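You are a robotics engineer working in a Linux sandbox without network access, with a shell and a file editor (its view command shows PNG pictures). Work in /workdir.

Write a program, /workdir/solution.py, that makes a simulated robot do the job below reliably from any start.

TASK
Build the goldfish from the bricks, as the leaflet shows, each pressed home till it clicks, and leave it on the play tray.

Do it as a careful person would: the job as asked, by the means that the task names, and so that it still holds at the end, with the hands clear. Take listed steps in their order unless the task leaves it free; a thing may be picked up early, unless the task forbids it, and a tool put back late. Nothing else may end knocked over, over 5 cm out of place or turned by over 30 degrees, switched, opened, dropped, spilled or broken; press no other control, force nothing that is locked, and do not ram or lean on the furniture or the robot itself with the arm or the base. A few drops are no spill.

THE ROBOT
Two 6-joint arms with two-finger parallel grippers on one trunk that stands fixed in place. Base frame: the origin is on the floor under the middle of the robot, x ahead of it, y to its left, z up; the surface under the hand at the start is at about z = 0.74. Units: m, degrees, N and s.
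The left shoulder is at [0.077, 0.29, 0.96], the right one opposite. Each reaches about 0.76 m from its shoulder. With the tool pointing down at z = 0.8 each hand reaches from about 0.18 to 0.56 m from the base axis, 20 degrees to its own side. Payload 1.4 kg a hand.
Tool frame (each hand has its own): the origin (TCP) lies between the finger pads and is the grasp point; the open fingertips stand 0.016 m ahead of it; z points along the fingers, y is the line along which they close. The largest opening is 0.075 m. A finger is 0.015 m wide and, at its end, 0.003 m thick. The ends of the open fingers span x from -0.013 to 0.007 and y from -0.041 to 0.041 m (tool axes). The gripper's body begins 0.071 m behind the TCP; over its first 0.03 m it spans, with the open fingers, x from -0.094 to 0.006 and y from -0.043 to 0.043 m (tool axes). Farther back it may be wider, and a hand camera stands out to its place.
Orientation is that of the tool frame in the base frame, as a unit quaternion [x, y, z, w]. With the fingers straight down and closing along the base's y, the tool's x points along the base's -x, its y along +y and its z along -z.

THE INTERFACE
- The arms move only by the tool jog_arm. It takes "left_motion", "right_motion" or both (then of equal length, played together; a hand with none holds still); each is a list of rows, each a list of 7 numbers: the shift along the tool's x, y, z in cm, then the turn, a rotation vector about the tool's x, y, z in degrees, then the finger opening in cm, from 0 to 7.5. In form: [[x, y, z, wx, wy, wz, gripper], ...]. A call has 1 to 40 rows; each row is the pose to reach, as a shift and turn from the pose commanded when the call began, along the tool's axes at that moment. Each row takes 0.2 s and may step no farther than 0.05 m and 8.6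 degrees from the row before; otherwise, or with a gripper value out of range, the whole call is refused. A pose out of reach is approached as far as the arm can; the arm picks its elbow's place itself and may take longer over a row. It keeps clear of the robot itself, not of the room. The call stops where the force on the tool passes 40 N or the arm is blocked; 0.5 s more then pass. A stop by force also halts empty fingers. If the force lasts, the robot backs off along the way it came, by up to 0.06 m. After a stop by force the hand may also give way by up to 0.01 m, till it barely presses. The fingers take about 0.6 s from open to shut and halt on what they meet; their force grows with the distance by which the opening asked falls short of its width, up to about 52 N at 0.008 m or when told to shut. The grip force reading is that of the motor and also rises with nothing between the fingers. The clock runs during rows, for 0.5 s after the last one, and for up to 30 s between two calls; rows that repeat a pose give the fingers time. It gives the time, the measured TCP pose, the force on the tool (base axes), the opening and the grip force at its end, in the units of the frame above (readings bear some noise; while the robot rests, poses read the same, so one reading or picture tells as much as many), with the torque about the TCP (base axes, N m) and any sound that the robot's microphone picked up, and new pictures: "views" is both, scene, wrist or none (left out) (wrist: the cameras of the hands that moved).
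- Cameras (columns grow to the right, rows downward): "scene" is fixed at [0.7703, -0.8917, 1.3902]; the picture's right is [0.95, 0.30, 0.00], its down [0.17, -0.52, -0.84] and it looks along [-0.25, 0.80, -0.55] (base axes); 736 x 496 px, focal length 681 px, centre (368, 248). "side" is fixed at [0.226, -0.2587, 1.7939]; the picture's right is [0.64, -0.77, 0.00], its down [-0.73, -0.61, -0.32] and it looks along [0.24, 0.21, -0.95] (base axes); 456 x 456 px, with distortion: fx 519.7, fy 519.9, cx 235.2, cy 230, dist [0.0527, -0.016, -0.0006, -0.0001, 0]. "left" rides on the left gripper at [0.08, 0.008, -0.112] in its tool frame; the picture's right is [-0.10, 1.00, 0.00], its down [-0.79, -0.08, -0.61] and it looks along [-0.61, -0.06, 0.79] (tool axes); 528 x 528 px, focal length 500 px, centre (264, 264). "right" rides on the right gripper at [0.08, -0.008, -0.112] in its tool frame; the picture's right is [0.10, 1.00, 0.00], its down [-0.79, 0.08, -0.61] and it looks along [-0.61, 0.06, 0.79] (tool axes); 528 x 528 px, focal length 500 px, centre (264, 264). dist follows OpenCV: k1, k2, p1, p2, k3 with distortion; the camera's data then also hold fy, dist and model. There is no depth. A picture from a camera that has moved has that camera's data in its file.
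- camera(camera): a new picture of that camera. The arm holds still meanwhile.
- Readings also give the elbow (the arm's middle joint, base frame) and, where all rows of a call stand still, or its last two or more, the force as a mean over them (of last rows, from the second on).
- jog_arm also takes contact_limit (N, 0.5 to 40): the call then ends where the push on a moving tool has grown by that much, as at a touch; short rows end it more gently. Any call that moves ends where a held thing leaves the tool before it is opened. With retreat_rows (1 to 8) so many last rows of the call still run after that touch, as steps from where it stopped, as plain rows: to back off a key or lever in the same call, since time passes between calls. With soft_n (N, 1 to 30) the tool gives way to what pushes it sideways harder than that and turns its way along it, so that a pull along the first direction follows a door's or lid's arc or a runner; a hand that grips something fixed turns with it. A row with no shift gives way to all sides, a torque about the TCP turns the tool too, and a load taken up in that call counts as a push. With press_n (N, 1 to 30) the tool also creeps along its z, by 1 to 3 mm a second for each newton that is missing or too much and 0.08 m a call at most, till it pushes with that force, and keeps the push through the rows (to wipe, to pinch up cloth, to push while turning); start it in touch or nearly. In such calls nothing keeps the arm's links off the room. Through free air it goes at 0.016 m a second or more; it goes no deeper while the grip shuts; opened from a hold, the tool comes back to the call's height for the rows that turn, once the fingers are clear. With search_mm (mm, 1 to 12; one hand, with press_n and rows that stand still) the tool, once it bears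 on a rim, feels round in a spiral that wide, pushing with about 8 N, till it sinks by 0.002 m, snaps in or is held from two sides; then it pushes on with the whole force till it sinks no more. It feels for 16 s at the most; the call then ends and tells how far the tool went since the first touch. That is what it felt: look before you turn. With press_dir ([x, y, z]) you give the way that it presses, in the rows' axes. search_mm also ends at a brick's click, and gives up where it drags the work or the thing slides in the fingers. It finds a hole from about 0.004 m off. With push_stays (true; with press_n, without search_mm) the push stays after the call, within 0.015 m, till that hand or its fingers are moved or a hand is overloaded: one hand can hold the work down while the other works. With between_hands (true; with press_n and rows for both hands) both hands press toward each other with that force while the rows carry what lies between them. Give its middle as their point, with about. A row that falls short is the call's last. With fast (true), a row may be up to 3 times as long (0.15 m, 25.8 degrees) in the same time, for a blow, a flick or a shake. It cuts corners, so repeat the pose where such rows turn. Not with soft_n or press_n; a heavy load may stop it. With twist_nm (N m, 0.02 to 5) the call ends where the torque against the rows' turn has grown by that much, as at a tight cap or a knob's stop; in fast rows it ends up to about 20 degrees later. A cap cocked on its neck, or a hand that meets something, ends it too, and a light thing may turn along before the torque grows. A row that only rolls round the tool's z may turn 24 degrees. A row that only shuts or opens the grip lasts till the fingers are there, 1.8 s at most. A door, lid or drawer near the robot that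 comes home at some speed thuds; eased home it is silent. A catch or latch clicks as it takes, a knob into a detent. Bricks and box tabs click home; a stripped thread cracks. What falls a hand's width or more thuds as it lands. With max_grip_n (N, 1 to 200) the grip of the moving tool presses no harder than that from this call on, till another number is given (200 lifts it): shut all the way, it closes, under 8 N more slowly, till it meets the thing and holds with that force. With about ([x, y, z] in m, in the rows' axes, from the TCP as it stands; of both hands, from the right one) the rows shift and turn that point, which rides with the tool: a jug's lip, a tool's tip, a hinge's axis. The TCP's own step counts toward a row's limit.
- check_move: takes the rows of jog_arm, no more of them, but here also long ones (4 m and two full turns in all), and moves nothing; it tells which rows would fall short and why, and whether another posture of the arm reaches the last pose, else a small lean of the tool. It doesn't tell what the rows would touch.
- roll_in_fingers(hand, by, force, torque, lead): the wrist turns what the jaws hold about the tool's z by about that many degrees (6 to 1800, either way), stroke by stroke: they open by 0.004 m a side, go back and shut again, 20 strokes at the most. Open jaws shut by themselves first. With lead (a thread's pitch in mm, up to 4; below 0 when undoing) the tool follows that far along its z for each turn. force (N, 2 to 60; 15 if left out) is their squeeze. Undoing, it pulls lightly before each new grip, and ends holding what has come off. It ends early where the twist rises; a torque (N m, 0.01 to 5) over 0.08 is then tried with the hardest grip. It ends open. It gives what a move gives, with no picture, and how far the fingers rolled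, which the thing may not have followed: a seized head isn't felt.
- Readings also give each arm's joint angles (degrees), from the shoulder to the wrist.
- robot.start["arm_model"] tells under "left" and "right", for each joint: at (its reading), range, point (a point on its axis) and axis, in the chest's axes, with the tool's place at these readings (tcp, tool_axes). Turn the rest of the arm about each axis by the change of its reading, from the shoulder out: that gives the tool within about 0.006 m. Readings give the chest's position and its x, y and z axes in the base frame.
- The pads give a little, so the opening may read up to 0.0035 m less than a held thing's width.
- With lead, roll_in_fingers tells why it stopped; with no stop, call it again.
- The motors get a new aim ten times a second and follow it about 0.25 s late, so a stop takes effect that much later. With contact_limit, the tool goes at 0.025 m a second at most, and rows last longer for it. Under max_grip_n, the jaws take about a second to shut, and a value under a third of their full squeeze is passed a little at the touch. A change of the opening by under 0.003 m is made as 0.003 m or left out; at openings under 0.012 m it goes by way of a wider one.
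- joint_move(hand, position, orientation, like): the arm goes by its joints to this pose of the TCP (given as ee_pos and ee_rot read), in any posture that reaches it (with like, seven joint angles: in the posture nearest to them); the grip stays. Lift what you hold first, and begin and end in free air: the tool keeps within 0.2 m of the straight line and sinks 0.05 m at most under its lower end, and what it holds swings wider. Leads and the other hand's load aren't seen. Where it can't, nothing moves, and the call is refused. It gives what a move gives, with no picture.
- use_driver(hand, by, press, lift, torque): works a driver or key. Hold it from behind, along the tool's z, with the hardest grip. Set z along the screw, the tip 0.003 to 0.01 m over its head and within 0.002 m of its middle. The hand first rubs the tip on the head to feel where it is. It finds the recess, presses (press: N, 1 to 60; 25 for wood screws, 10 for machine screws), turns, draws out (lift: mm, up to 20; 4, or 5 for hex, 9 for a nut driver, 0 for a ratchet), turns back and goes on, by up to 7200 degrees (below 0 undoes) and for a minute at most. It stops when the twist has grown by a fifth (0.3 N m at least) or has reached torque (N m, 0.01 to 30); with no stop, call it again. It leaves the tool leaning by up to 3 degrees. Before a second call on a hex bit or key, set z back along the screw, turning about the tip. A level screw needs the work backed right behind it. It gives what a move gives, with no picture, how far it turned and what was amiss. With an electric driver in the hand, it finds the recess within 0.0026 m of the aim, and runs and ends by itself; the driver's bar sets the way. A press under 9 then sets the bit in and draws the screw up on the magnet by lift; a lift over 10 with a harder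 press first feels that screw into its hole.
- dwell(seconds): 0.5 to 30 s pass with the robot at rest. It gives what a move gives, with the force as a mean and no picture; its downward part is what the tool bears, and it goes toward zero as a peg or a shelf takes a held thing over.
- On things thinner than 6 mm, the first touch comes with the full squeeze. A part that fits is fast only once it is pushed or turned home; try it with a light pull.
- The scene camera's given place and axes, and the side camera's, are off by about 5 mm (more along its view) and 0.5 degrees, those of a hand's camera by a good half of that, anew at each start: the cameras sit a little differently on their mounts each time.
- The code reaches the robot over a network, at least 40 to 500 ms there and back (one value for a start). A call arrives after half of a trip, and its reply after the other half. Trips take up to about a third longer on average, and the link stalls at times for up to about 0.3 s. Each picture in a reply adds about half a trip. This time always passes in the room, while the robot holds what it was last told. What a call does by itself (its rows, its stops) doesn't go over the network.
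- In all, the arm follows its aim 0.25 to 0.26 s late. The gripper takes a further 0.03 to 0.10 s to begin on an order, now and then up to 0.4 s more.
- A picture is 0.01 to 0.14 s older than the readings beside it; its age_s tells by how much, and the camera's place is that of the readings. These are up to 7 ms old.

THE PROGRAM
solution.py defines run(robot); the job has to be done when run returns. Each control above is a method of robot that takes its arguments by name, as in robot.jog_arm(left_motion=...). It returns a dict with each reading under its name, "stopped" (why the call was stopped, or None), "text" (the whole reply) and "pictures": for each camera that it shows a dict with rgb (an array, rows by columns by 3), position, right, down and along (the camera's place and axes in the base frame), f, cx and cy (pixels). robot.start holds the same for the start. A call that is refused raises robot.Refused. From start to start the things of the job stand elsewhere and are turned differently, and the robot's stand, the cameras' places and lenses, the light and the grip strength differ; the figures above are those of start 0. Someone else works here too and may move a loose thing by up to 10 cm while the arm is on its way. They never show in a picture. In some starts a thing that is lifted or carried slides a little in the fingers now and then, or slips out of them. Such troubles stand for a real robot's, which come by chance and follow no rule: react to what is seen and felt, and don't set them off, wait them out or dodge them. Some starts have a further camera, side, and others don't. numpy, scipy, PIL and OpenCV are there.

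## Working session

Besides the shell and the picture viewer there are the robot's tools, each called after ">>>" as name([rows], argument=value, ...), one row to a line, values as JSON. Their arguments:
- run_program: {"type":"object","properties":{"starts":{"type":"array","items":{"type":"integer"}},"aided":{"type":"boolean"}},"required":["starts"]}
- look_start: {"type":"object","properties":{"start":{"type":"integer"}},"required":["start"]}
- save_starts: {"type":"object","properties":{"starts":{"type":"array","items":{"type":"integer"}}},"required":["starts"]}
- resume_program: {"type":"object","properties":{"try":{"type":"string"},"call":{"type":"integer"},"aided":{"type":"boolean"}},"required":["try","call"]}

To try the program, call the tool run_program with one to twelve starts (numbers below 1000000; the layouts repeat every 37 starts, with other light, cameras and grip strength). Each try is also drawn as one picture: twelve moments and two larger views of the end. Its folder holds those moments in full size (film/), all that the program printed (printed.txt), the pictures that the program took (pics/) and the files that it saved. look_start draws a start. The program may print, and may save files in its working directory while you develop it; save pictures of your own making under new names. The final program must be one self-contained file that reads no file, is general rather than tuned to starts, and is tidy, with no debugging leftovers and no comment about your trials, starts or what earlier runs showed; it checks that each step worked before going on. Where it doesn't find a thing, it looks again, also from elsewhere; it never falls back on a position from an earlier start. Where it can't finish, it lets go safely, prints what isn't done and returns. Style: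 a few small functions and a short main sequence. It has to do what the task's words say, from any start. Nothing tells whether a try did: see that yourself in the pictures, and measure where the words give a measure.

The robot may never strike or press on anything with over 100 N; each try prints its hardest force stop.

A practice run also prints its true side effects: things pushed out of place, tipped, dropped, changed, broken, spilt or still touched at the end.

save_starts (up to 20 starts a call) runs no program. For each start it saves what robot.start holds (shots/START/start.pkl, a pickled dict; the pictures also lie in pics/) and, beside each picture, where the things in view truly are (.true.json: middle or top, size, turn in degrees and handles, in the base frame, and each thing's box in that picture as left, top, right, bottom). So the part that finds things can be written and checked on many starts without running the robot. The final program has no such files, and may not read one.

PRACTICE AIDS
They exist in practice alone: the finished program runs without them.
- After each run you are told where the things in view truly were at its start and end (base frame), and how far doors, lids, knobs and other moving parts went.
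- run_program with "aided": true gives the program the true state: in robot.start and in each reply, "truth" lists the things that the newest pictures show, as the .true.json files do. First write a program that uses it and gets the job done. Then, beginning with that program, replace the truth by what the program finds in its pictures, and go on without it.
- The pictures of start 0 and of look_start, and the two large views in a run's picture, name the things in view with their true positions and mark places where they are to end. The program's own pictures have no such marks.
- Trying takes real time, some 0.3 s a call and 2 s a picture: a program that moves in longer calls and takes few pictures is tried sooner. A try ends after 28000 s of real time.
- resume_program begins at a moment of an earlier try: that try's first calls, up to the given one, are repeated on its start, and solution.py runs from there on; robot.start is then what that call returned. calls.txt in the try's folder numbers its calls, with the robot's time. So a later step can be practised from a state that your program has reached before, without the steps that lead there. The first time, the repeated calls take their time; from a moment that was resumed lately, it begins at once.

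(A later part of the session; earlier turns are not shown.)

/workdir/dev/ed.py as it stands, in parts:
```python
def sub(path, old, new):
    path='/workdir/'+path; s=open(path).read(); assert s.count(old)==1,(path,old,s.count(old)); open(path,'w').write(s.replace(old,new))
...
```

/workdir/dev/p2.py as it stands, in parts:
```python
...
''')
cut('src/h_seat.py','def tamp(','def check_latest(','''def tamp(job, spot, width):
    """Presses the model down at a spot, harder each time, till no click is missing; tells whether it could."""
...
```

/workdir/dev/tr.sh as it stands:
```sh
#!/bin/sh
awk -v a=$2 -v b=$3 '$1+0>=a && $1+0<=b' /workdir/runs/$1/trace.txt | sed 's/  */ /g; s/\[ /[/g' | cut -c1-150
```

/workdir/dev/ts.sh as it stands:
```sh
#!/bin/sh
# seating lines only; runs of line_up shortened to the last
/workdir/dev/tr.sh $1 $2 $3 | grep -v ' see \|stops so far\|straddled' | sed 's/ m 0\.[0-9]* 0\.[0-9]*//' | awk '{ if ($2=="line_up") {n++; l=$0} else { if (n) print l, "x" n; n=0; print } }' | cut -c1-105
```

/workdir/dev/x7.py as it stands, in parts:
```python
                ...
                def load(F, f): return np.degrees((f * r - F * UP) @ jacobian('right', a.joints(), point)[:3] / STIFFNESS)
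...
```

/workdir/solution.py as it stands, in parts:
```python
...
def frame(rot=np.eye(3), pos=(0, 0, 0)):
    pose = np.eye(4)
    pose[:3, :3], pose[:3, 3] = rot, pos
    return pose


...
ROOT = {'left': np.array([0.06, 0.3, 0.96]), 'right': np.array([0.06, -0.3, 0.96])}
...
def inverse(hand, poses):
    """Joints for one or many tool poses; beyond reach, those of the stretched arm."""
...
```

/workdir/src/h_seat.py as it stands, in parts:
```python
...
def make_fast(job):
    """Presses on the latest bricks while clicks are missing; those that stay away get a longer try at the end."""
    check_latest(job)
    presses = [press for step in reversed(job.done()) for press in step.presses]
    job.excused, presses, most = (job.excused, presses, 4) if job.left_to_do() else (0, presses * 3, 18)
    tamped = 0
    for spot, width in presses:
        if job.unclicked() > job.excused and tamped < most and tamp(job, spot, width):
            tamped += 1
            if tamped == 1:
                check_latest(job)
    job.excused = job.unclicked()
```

```bash
cd /workdir && grep -l "seen in the fingers" runs/*/trace.txt; cat runs/01[6-9]*/trace.txt | grep TROUBLE | sed -E 's/^[0-9]+ //; s/the (light )?[a-z]+ [0-9]x[0-9]+ (round |sloped )?(brick|plate)/X/' | cut -c1-90 | sort | uniq -c | sort -rn; grep -h "load \[" runs/01[6-9]*/trace.txt | python -c "
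import sys,re,numpy as np
A=np.array([[float(x) for x in re.findall(r'\[(.*)\]',l)[0].split()] for l in sys.stdin]); print(len(A)); 
B=A[(np.abs(A[:,:3]).max(1)>4)|(np.abs(A[:,3:]).max(1)>5)]; print(len(B)); print(B[:40].round(1))"
```

```text
     51 TROUBLE in see_brick X isn't where it was
     28 TROUBLE in take X wasn't gripped squarely
     24 TROUBLE in see_model the base plate isn't where it was
     15 TROUBLE in add_brick X didn't go onto its studs
      8 TROUBLE in prepare the tray with the base plate isn't to be seen
      7 TROUBLE in straddle the fingers didn't get round the brick
      6 TROUBLE in rescue_route X can't be gripped where it lies
      6 TROUBLE in fetch X can't be fetched from where it seems to lie
      5 TROUBLE in look the base plate has moved
      5 TROUBLE in fetch X can't be brought to its seat
      4 TROUBLE in travel the right arm didn't get where it was sent
      3 TROUBLE in find_seat the seat isn't to be made out
      2 TROUBLE in travel the left arm didn't get where it was sent
      2 TROUBLE in play the right arm was stopped: stopped in row 5 (right hand): the force on the
      2 TROUBLE in free_hand the base plate isn't to be seen
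      2 TROUBLE in fetch X can't be gripped where it seems to lie
      2 TROUBLE in check_latest X hasn't stayed on its studs
      1 TROUBLE in play the right arm was stopped: stopped in row 4 (right hand): the force on the
      1 TROUBLE in play the right arm was stopped: stopped in row 2 (right hand): the force on the
      1 TROUBLE in play the right arm was stopped: stopped in row 1 (right hand): the force on the
      1 TROUBLE in play the left arm was stopped: stopped in row 3 (left hand): the force on the t
      1 TROUBLE in play the left arm was stopped: stopped in row 2 (left hand): the force on the t
      1 TROUBLE in fetch no loose black 1x1 round brick is to be seen
1214
41
[[ -1.8  -2.1   4.6  -0.1   0.3   0.6]
 [ -6.9  -0.8   4.6  -0.6   4.1   0.2]
 [ -0.6   0.2   2.5  14.9  -0.5   2.6]
 [  1.1   3.8   7.    0.2  -0.    0. ]
 [  2.4  -4.5   2.7   0.3  -0.5  -1. ]
 [ -1.6   5.3   1.9   2.3   0.7   0. ]
 [  0.6  -0.    2.3   0.5  -5.2   0.1]
 [  1.    0.2   3.8   2.   -8.1  -0.1]
 [  4.9   0.5   1.2   0.3  -0.1  -0.3]
 [ -2.5   5.1   0.8  -0.1   0.7   0. ]
 [ -4.9   3.   -3.2   5.6   6.2   0. ]
 [  2.5  -1.9  -4.2  -3.9  -4.8   0. ]
 [ -0.2  -0.2  -4.7  -1.    0.6   0. ]
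 [  1.   -3.9   6.7   0.    0.   -0.4]
 [ -0.7  -4.    0.6   1.1   0.1  -0.7]
 [ -0.4   4.2  -0.6  -0.2   0.3  -0.8]
 [ -1.6  -0.3  -5.6   0.    0.9  -0. ]
 [  2.7  -0.2  -4.4  -0.5   1.1   0. ]
 [ 10.1  -0.   -2.6  -2.4 -17.   -0.6]
 [ -5.2   2.3   0.4  -0.    0.3   0.7]
 [  4.9  -1.1   0.6   0.1   0.1  -0.8]
 [  0.9  -5.4  -1.2  -0.3  -2.6  -0.4]
 [  3.4   2.4   5.9   0.3   0.2   0.1]
 [ -0.9   4.1   0.7  -0.1  -0.    0.7]
 [  0.5   4.2   1.4   0.1   0.2  -0.3]
 [ -4.5   0.   -1.    0.5   0.3  -0. ]
 [ -5.1  -0.5   0.2   0.1  -0.2   0. ]
 [  7.5  -1.    0.4  -0.    0.8   0.6]
 [  4.9   0.2  -0.4   0.5   0.2   1.1]
 [  4.2  -0.1   0.4   0.    0.    0. ]
 [  0.3  -1.6  -4.6 -18.   -0.4  -3. ]
 [ 15.1  -1.5  14.2  -0.5 -26.1   1.5]
 [ -0.9   0.5   4.5   0.4   0.   -0. ]
 [ -1.1   0.    0.9  -0.2   6.9  -0.3]
 [-20.7  -7.4  -2.6  -0.  -13.2   0.8]
 [ 14.4   3.3   8.6  -0.9  16.    1.8]
 [  1.7   0.6 -12.4   0.   19.7  -1.6]
 [ -1.4  -4.4   0.1  -0.1   0.1   0.3]
 [ -0.1   1.8  -5.    1.5  -0.7   0. ]
 [  0.2  -2.3  -4.7   1.   -1.5  -0.1]]
```

```bash
cd /workdir/dev && python - <<'E'
from common import *
for d in sorted(glob.glob('/workdir/runs/01[3-9]*')):
    try: log,notes=pickle.load(open(d+'/log.pkl','rb'))
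    except Exception: continue
    for i,(n,kw,r,*_) in enumerate(log):
        if r.get('stopped'): print(d[-12:],i,r['stopped'][:150])
E
sed -n '/^83 /,/^180 /p' ../runs/019_start522/trace.txt | grep -v -E "line_up|draw_in|noted" | cut -c1-210 | head -70
```

```text
/013_start29 8 stopped in row 23 (right hand): the held thing left the tool; the commanded pose is now the measured one
016_start378 248 stopped in row 2 (left hand): the force on the tool passed its limit at 40 N (the readings are from after the stop); the commanded pose is now the mea
/017_start29 333 stopped in row 3 (left hand): the force on the tool passed its limit at 40 N (the readings are from after the stop); the commanded pose is now the mea
017_start409 101 stopped in row 2 (right hand): the force on the tool passed its limit at 67 N (the readings are from after the stop); the commanded pose is now the me
017_start431 351 stopped in row 1 (right hand): the force on the tool passed its limit at 40 N (the readings are from after the stop); the commanded pose is now the me
018_start457 303 stopped in row 5 (right hand): the force on the tool passed its limit at 57 N (the readings are from after the stop); the commanded pose is now the me
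018_start465 396 stopped in row 4 (right hand): the force on the tool passed its limit at 40 N (the readings are from after the stop); the commanded pose is now the me
019_start501 200 stopped in row 5 (right hand): the force on the tool passed its limit at 40 N (the readings are from after the stop); the commanded pose is now the me
83   see white 2x4 plate [-0.26 -3.02  2.61 -1.88  1.28 -1.4 ] 0.42
84   see white 2x4 plate [ 1.57  1.37 -0.35 -0.47  0.03  0.2 ] 0.4
84   straddled [-1.49  1.25 -0.92  2.33  1.29 -0.58]
86     load [-0.64 -0.64 -0.19  2.25  0.1  -0.57] 0.4
86   held [-0.59  0.02 -1.32 -0.15  1.39 -0.51] 0.4 0.0304
89 level left [ 1.2  -1.69  3.41] [-3.95 -1.56  1.71] [450.9 -11.  744.   92.2   0. ]
90     finish  [-2.16  4.22 26.63 26.52 -0.08  0.28] d -0.61 m 0.4 0.67 F 0.1
91     come_ne [-4.56  3.2  13.56 13.51  0.33  0.09] d -0.61 m 0.41 0.65 F 0.9
91   attempt aim 0.0 0.0 away [-0.63  0.78  0.  ] side -1 q [-37.  57.  60.  56. -12.  53.]
95     back_of [-0.31 -0.23  8.13  7.79  0.3   1.07] d -0.61 m 0.4 0.65 F -0.9
96     come_ne [-0.26 -0.18  8.48  8.27  0.24  0.66] d -0.61 m 0.4 0.64 F 0.0
96   attempt aim 0.0 -0.13 away [-0.62  0.78  0.01] side -1 q [-37.  57.  61.  55. -13.  53.]
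97     sound   [-0.23 -0.17  6.13  5.73  0.16  1.28] d -0.61 m 0.4 0.63 F 2.0
98     sound   [-0.23 -0.17  6.11  5.72  0.19  1.27] d -0.61 m 0.4 0.63 F 2.8
99     back_of [-0.33 -0.21  6.39  6.13  0.32  0.84] d -0.61 m 0.4 0.62 F -0.8
100     come_ne [-0.44 -0.25  7.2   7.13  0.43  0.35] d -0.61 m 0.4 0.62 F -2.6
100   attempt aim 0.0 -0.13 away [-0.62  0.79  0.01] side -1 q [-36.  56.  64.  54. -13.  54.]
103     heard: click
103     load [ 0.23  0.03  0.62 -0.14  1.72  0.07] 0.41
106     heard: pop
106     load [-1.07  0.03  0.93 -0.15  6.89 -0.27] 0.43
106     press_h [ 0.33 -0.63  0.61 -1.62 -0.16  7.96] d -0.61 m 0.42 0.59 F 23.9
107 TROUBLE in look the base plate has moved
110 TROUBLE in check_latest the white 2x4 plate hasn't stayed on its studs
110 RECOVER
113 find_model [441.9  11.  741.9  91.9   2.5] 0.54
113 level left [-0.25 -3.77  3.45] [-3.95 -1.56  3.23] [442.9   4.4 744.   91.9   0. ]
114 strays []
115 strays [('white 2x4 plate', 0.63, array([382.3, 215.5, 802.6,  78.5,  93.1]))]
116 strays [('white 2x4 plate', 1.01, array([415.4, -18.2, 802.1, -12. , 138.7]))]
116 plate [442.9   4.4 744.   91.9   0. ]
116 STEP 4 white 2x4 plate
116   rescue
116  take white 2x4 plate right yaw -180 tilt -100 tip [-6.33  0.    2.08] at [415.4 -18.2 802.1 -12.  138.7]
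118 TROUBLE in see_brick the white 2x4 plate isn't where it was
118 RECOVER
121 find_model [441.5   9.3 745.1  92.4   0.5] 0.58
121 level right [-2.96  1.53  1.69] [ 3.95  1.56 -2.66] [441.9   8.1 744.   92.4   0. ]
122 strays [('white 2x4 plate', 0.69, array([452.8, -10.3, 774. ,  49.5, 150.3]))]
123 strays [('white 2x4 plate', 1.13, array([444.9, -11.8, 776.9,  92.4, 173.2]))]
123 plate [441.9   8.1 744.   92.4   0. ]
123 STEP 4 white 2x4 plate
123   rescue
123  take white 2x4 plate right yaw -180 tilt -132 tip [ 0.9  -0.    4.01] at [444.9 -11.8 776.9  92.4 173.2]
124   see white 2x4 plate [-1.99 -1.31 -6.93  1.25  0.16 -0.27] 0.69
125   see white 2x4 plate [ 1.82  1.22  0.68 -0.15  0.37  0.96] 0.48
126   see white 2x4 plate [-2.59 -2.6  -0.35  0.46 -0.91 -1.13] 0.51
127   see white 2x4 plate [-1.07  1.65  0.6  -0.02 -0.55  0.48] 0.52
127   straddled [-0.39  3.31 -0.8  -0.61 -0.82 -0.22]
129     load [-20.74  -7.42  -2.65  -0.05 -13.2    0.82] 0.46
129   held [-20.87  -3.94  -1.29  -0.15 -14.02   1.58] 0.46 0.0304
129  put_down [ 436.9 -130.5  775.8  -35.7   82. ]
130     heard: pop
130 TROUBLE in travel the right arm didn't get where it was sent
130 RECOVER
133 find_model [450.5   8.1 745.5 173.8   0.7] 0.13
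134 find_model [341.9  76.7 805.7  93.8   8.6] 0.18
135 find_model [436.7 -22.8 739.3  87.6   0.2] 0.13
136 find_model [347.4  22.8 831.5  94.8   3.3] 0.17
137 find_model [435.1  17.2 754.6  12.2   0.5] 0.13
138 find_model [332.8 126.  811.8 106.3  11.3] 0.23
139 find_model [450.2   0.7 752.2  18.2   1.4] 0.12
140 find_model [333.5  74.5 781.1  88.9   9. ] 0.17
141 find_model [427.   31.7 736.8  95.7   2. ] 0.13
142 find_model [330.1 136.1 811.  107.3   5.5] 0.23
142  put_down [ 436.9 -130.5  775.8  -35.7   82. ]
143     load [14.44  3.29  8.56 -0.88 16.02  1.82] 0.41
147 TROUBLE in see_brick the white 2x4 plate isn't where it was
147 RECOVER
150 find_model [ 441.2 -108.1  757.7  132.5    4.5] 0.67
```

```bash
cd /workdir/dev && cat > e63.py <<'E'
from common import *
from solution import *
rows=[]
for d in sorted(glob.glob('/workdir/runs/01[89]*')):
    log,notes=pickle.load(open(d+'/log.pkl','rb')); tag={}
    for l in open(d+'/trace.txt'):
        w=l.split()
        if len(w)>1 and w[0].isdigit() and w[1] in('held','come_ne','back_of','line_up','finish','checked'): tag[int(w[0])]=w[1]
    seen=set()
    for i,t,st in notes:
        if t=='view' and st and i in tag and i not in seen:
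            seen.add(i); h=st['hand']; r=log[i][2]
            p=frame(Rotation.from_quat(r[h+'_ee_rot']).as_matrix(),r[h+'_ee_pos']); q=inverse(h,p); c=st['arms'][h]['command']
            rows.append((d[-3:]+h[0],tag[i],norm((p[:3,3]-ROOT[h])[:2]),q,q-c))
for t in ('held','come_ne','line_up','back_of'):
    for lo,hi in ((0,.3),(.3,.38),(.38,.44),(.44,.5),(.5,.56),(.56,.7)):
        A=np.array([r[4] for r in rows if r[1]==t and lo<r[2]<=hi])
        if len(A)>3: print(t,lo,len(A),'sh',np.percentile(A[:,1],[10,50,90]),'el',np.percentile(A[:,2],[10,50,90]))
for k in sorted(set(r[0] for r in rows)):
    A=np.array([(r[2],r[4][1]) for r in rows if r[0]==k and r[1]=='held']); B=np.array([(r[2],r[4][1]) for r in rows if r[0]==k and r[1]=='come_ne'])
    if len(A)>3 and len(B)>3: print(k,np.median(A,0),np.median(B,0),end=' | ')
E
python e63.py; ./ts.sh 019_start512 290 372 | cut -c1-130 | head -110
```

```text
held 0.3 38 sh [0.8  1.01 1.23] el [0.1  0.44 0.77]
held 0.38 117 sh [0.82 1.13 1.37] el [0.09 0.46 0.96]
held 0.44 154 sh [1.   1.33 1.84] el [-0.22  0.46  0.98]
held 0.5 143 sh [0.95 1.44 1.91] el [-0.3   0.5   1.25]
held 0.56 72 sh [0.94 1.51 1.98] el [-0.56  0.69  1.45]
come_ne 0.3 6 sh [-0.75 -0.62 -0.47] el [-0.73 -0.39 -0.17]
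come_ne 0.38 40 sh [-1.06 -0.62  0.92] el [-0.96 -0.43  0.13]
come_ne 0.44 198 sh [-1.08 -0.47  1.1 ] el [-0.99 -0.32  0.61]
come_ne 0.5 280 sh [-0.94 -0.07  1.37] el [-1.09 -0.16  1.44]
come_ne 0.56 10 sh [-1.23 -0.26  1.25] el [-1.28 -0.39  0.53]
line_up 0.3 14 sh [-0.05  0.01  0.09] el [-0.1  -0.04  0.07]
line_up 0.38 87 sh [-0.1  -0.01  0.09] el [-0.2  -0.01  0.14]
line_up 0.44 461 sh [-0.46 -0.02  0.13] el [-0.36  0.05  0.48]
line_up 0.5 1060 sh [-0.55 -0.06  0.19] el [-0.44  0.3   0.99]
line_up 0.56 18 sh [-0.53 -0.11  0.16] el [-0.44 -0.06  0.63]
back_of 0.38 8 sh [0.87 1.23 1.41] el [-0.13  0.19  1.29]
back_of 0.44 39 sh [0.66 1.02 1.23] el [-0.42  0.57  1.01]
back_of 0.5 125 sh [-0.37  0.87  1.14] el [-0.26  0.83  1.74]
446r [0.5  1.37] [ 0.49 -0.12] | 448l [0.47 1.36] [ 0.49 -0.28] | 448r [0.43 1.2 ] [ 0.48 -0.82] | 449l [0.49 1.38] [ 0.52 -0.71] | 450l [0.51 1.61] [0.51 1.34] | 450r [0.45 1.34] [ 0.52 -0.19] | 457r [0.46 1.31] [ 0.48 -0.69] | 462l [0.54 1.24] [ 0.5  -0.74] | 464l [0.53 1.53] [0.53 0.22] | 464r [0.38 1.04] [ 0.45 -0.82] | 465r [0.5  1.09] [ 0.4  -0.64] | 468r [0.49 1.58] [ 0.44 -0.54] | 475l [0.5  1.37] [ 0.52 -0.35] | 475r [0.46 1.22] [ 0.54 -0.43] | 479l [0.52 1.37] [0.51 0.32] | 479r [0.46 1.22] [ 0.49 -0.16] | 480r [0.46 1.24] [ 0.5  -0.08] | 486l [0.44 1.18] [ 0.5 -0.6] | 486r [0.53 1.51] [ 0.53 -0.27] | 487l [0.51 1.32] [0.52 0.73] | 487r [0.48 1.08] [ 0.52 -0.42] | 494l [0.5  1.28] [ 0.5  -0.25] | 494r [0.52 1.09] [ 0.49 -0.01] | 497l [0.42 1.08] [ 0.42 -0.66] | 497r [0.46 1.51] [ 0.5  -0.17] | 501l [0.47 2.19] [0.52 0.04] | 501r [0.38 1.12] [ 0.44 -0.75] | 505r [0.48 1.16] [ 0.46 -0.79] | 512l [0.5  1.75] [0.51 0.15] | 512r [0.45 0.97] [ 0.53 -0.22] | 517l [0.5  1.27] [ 0.49 -0.29] | 517r [0.46 1.09] [0.5  0.13] | 523l [0.46 1.04] [ 0.52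 -0.73] | 523r [0.52 1.22] [ 0.51 -0.22] | 527l [0.51 1.34] [ 0.47 -0.47] | 527r [0.44 1.19] [0.52 0.22] | 531l [0.49 1.53] [ 0.5  -0.42] | 531r [0.46 1.13] [0.5  0.07] | 290 checked 0.67 0.2 0
290 DONE 11 unclicked 0 merit 0.61 clock 826.9 real 1504
290 STEP 12 red 2x2 sloped brick
290 take red 2x2 sloped brick right yaw -180 tilt 9 tip [0. 0. 7.94] at [499.2 -137.1 744. -111.2 0. ]
295 load [0.04 -0.58 0.58 -0.38 0.77 0.06] 0.67
295 held [1.39 0.16 -0.59 0.67 -1.51 -0.04] 0.67 0.0307
295 put_down [405.6 -13.7 744. -135. 0. ]
296 load [-0.18 -0. -0.33 0.08 -0.28 0.04] 0.66
299 take red 2x2 sloped brick left yaw 0 tilt 23 tip [0. 0. 9.34] at [405.1 -14. 744. -134.8 0. ]
305 load [-0.56 -0.81 0.56 0.27 0.16 0.09] 0.64
305 held [-0.35 0.28 1. 0.62 -0.47 0.89] 0.64 0.0307
306 level left [-0.62 -0.52 -0.04] [-2.63 3.52 0.54] [501.5 7.5 744. -105.3 0. ]
306 load [-1.74 0.72 0.35 1.34 1.7 1.62] 0.58
306 finish [1.03 1.51 36.72 36.48 1.72 2.52] d -0.22 F -0.2
307 come_ne [-5.39 3.87 7.17 7.14 -0.02 0.3 ] d -0.22 F 0.2
307 attempt aim 0.0 0.0 away [-0.13 0.99 0. ] side -1 q [-23. 69. 31. 81. -24. 84.]
309 line_up [-4.3 -0.27 9.65 9.22 -0.03 1.62] d -0.22 F -0.2 x2
310 draw_in [0.56 1.27 4.03 3.58 -0.03 1.61] d -0.22 F 3.4
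311 back_of [-1.3 1.93 7.24 6.87 1.27 1.37] d -0.95 F -0.2
312 come_ne [-4.95 5.88 7.44 7.32 0.34 0.78] d -0.95 F -0.1
312 attempt aim 0.0 0.5 away [-0.11 0.99 -0. ] side -1 q [-23. 72. 24. 85. -24. 86.]
315 line_up [-3.4 -0.27 9.63 9.08 0.19 1.97] d -0.95 F 0.3 x3
316 draw_in [0.91 1.86 4.38 3.92 0.71 1.78] d -0.95 F 2.0
317 back_of [0.66 2.12 4.7 4.21 0.63 1.8 ] d -1.1 F -0.6
318 attempt [4.01 1.66 7.98 7.93 -0.14 0.35] d -1.1 F 0.3
319 press_h [3.2 3.07 4.65 4.51 -0.32 1.09] d -1.1 F 19.9
321 come_ne [-8.95 1.63 5.86 5.68 -0.2 0.99] d -1.1 F -0.4
321 attempt aim 0.0 0.65 away [-0.12 0.99 0. ] side -1 q [-23. 68. 33. 81. -24. 85.]
326 line_up [-3.58 -0.48 8.55 8.05 -0.03 1.85] d -1.1 F 0.4 x5
327 heard: pop
327 draw_in [-1.48 2.03 5.51 5.15 0.17 1.3 ] d -1.1 F 3.8
328 back_of [-2.13 2.03 9.9 9.54 0.07 1.29] d -1.1 F -0.1
329 come_ne [-0.28 5.79 12.51 12.5 0.13 0.1 ] d -1.1 F 0.1
329 attempt aim 0.0 0.7 away [-0.12 0.99 -0. ] side -1 q [-23. 71. 25. 85. -24. 86.]
330 sound [-4.45 6.07 5.04 4.96 0.22 0.46] d -1.1 F 6.9
331 sound [-4.45 4.77 4.05 3.95 0.23 0.61] d 0.53 F 1.8
332 back_of [-4.58 4.79 4.09 4.02 0.25 0.51] d 0.44 F -0.1
333 come_ne [-2.15 2.03 13.19 13.07 -0.4 0.9 ] d 0.44 F -0.1
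333 attempt aim 0.3 0.7 away [-0.12 0.99 -0.01] side -1 q [-24. 68. 31. 82. -24. 86.]
337 line_up [-2.89 -0.47 10.92 10.62 -0.36 1.24] d 0.44 F -0.7 x4
338 draw_in [-2.13 1.32 4.25 4.04 -0.11 1.09] d 0.44 F 7.2
339 back_of [-4.98 1.4 6.42 6.35 -0.09 0.2 ] d 0.44 F -1.1
340 come_ne [-0.16 1.58 15.17 15.03 -0.14 0.77] d 0.44 F 0.4
340 attempt aim -0.3 0.71 away [-0.12 0.99 -0.01] side -1 q [-23. 69. 28. 83. -24. 86.]
341 line_up [-4.25 -0.95 8.3 8.03 -0.18 0.91] d 0.44 F 0.2 x1
342 draw_in [-2.97 0.86 4.68 4.52 0.02 0.53] d 0.44 F 2.2
343 back_of [-4.82 0.92 7.87 7.62 -0.01 1.1 ] d 0.5 F 0.0
344 come_ne [0.91 3.13 15.32 15.28 0.05 0.48] d 0.5 F 0.4
344 attempt aim 0.0 0.71 away [-0.11 0.99 -0.01] side -1 q [-23. 71. 24. 85. -24. 85.]
345 line_up [-2.13 -0.78 15.4 15.12 -0.04 0.98] d 0.5 F -0.3 x1
346 draw_in [-4.68 0.74 4.67 4.45 0.16 0.67] d 0.5 F 3.6
347 draw_in [-1.5 0.2 4.11 3.92 0.19 0.67] d 1.29 F 3.0
348 draw_in [0.44 0.53 4.01 3.85 0.1 0.59] d 1.14 F 2.8
349 draw_in [0.92 0.62 3.67 3.52 0.09 0.57] d 1.14 F 0.7
350 back_of [-1.2 1.15 11.92 11.76 0.12 0.61] d 0.32 F -0.4
351 come_ne [-4.9 3.08 4.72 4.64 0.21 0.49] d 0.32 F -0.1
351 attempt aim 0.6 0.71 away [-0.12 0.99 -0.01] side -1 q [-23. 69. 31. 81. -24. 85.]
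359 line_up [-4.29 -0.4 11.39 10.96 -0.19 1.46] d 0.32 F 0.3 x8
360 draw_in [-1.42 1.56 4.54 4.22 -0.02 1.15] d 0.32 F 5.9
361 back_of [-1.78 1.58 9.02 8.72 -0. 1.09] d 0.32 F 0.5
362 come_ne [-0.97 4.9 12.76 12.62 -0.37 1.18] d 0.32 F 0.2
362 attempt aim -0.6 0.71 away [-0.12 0.99 -0.01] side -1 q [-23. 69. 29. 83. -24. 86.]
364 line_up [-4.99 -1.09 10.77 10.33 -0.07 1.51] d 0.32 F -0.9 x2
365 draw_in [-2.36 2.05 4.81 4.45 0.29 1.31] d 0.32 F 7.9
366 back_of [-4.61 1.83 4.72 4.27 0.35 1.71] d 0.7 F 0.7
367 attempt [-0.05 1.54 4.28 4.24 0.18 0.18] d 0.7 F 0.0
368 press_h [0.03 1.56 4.24 4.14 0.1 0.61] d 0.7 F 21.3
369 TROUBLE in add_brick the red 2x2 sloped brick didn't go onto its studs
369 RECOVER
371 find_model [502.1 6.1 744.5 -106. 0.2] 0.54
371 level left [-0.62 -0.28 -0.04] [-2.63 3.52 0.63] [501.6 6.4 744. -106. 0. ]
371 put_down [452.1 138.4 744. -90. 0. ]
372 load [1.82 -0.44 -0.84 -0.47 -1.01 0.17] 0.56
```

```bash
cd /workdir/dev && python - <<'E'
from ed import *
sub('src/h_seat.py','(0, presses * 3, 18)','(0, presses * 2, 14)')
E
cd ..; ./build.sh dev/tap.py dev/trace.py dev/short.py; cat dev/short.py; python -c "import solution"
```

```text
PATIENCE = 6
```

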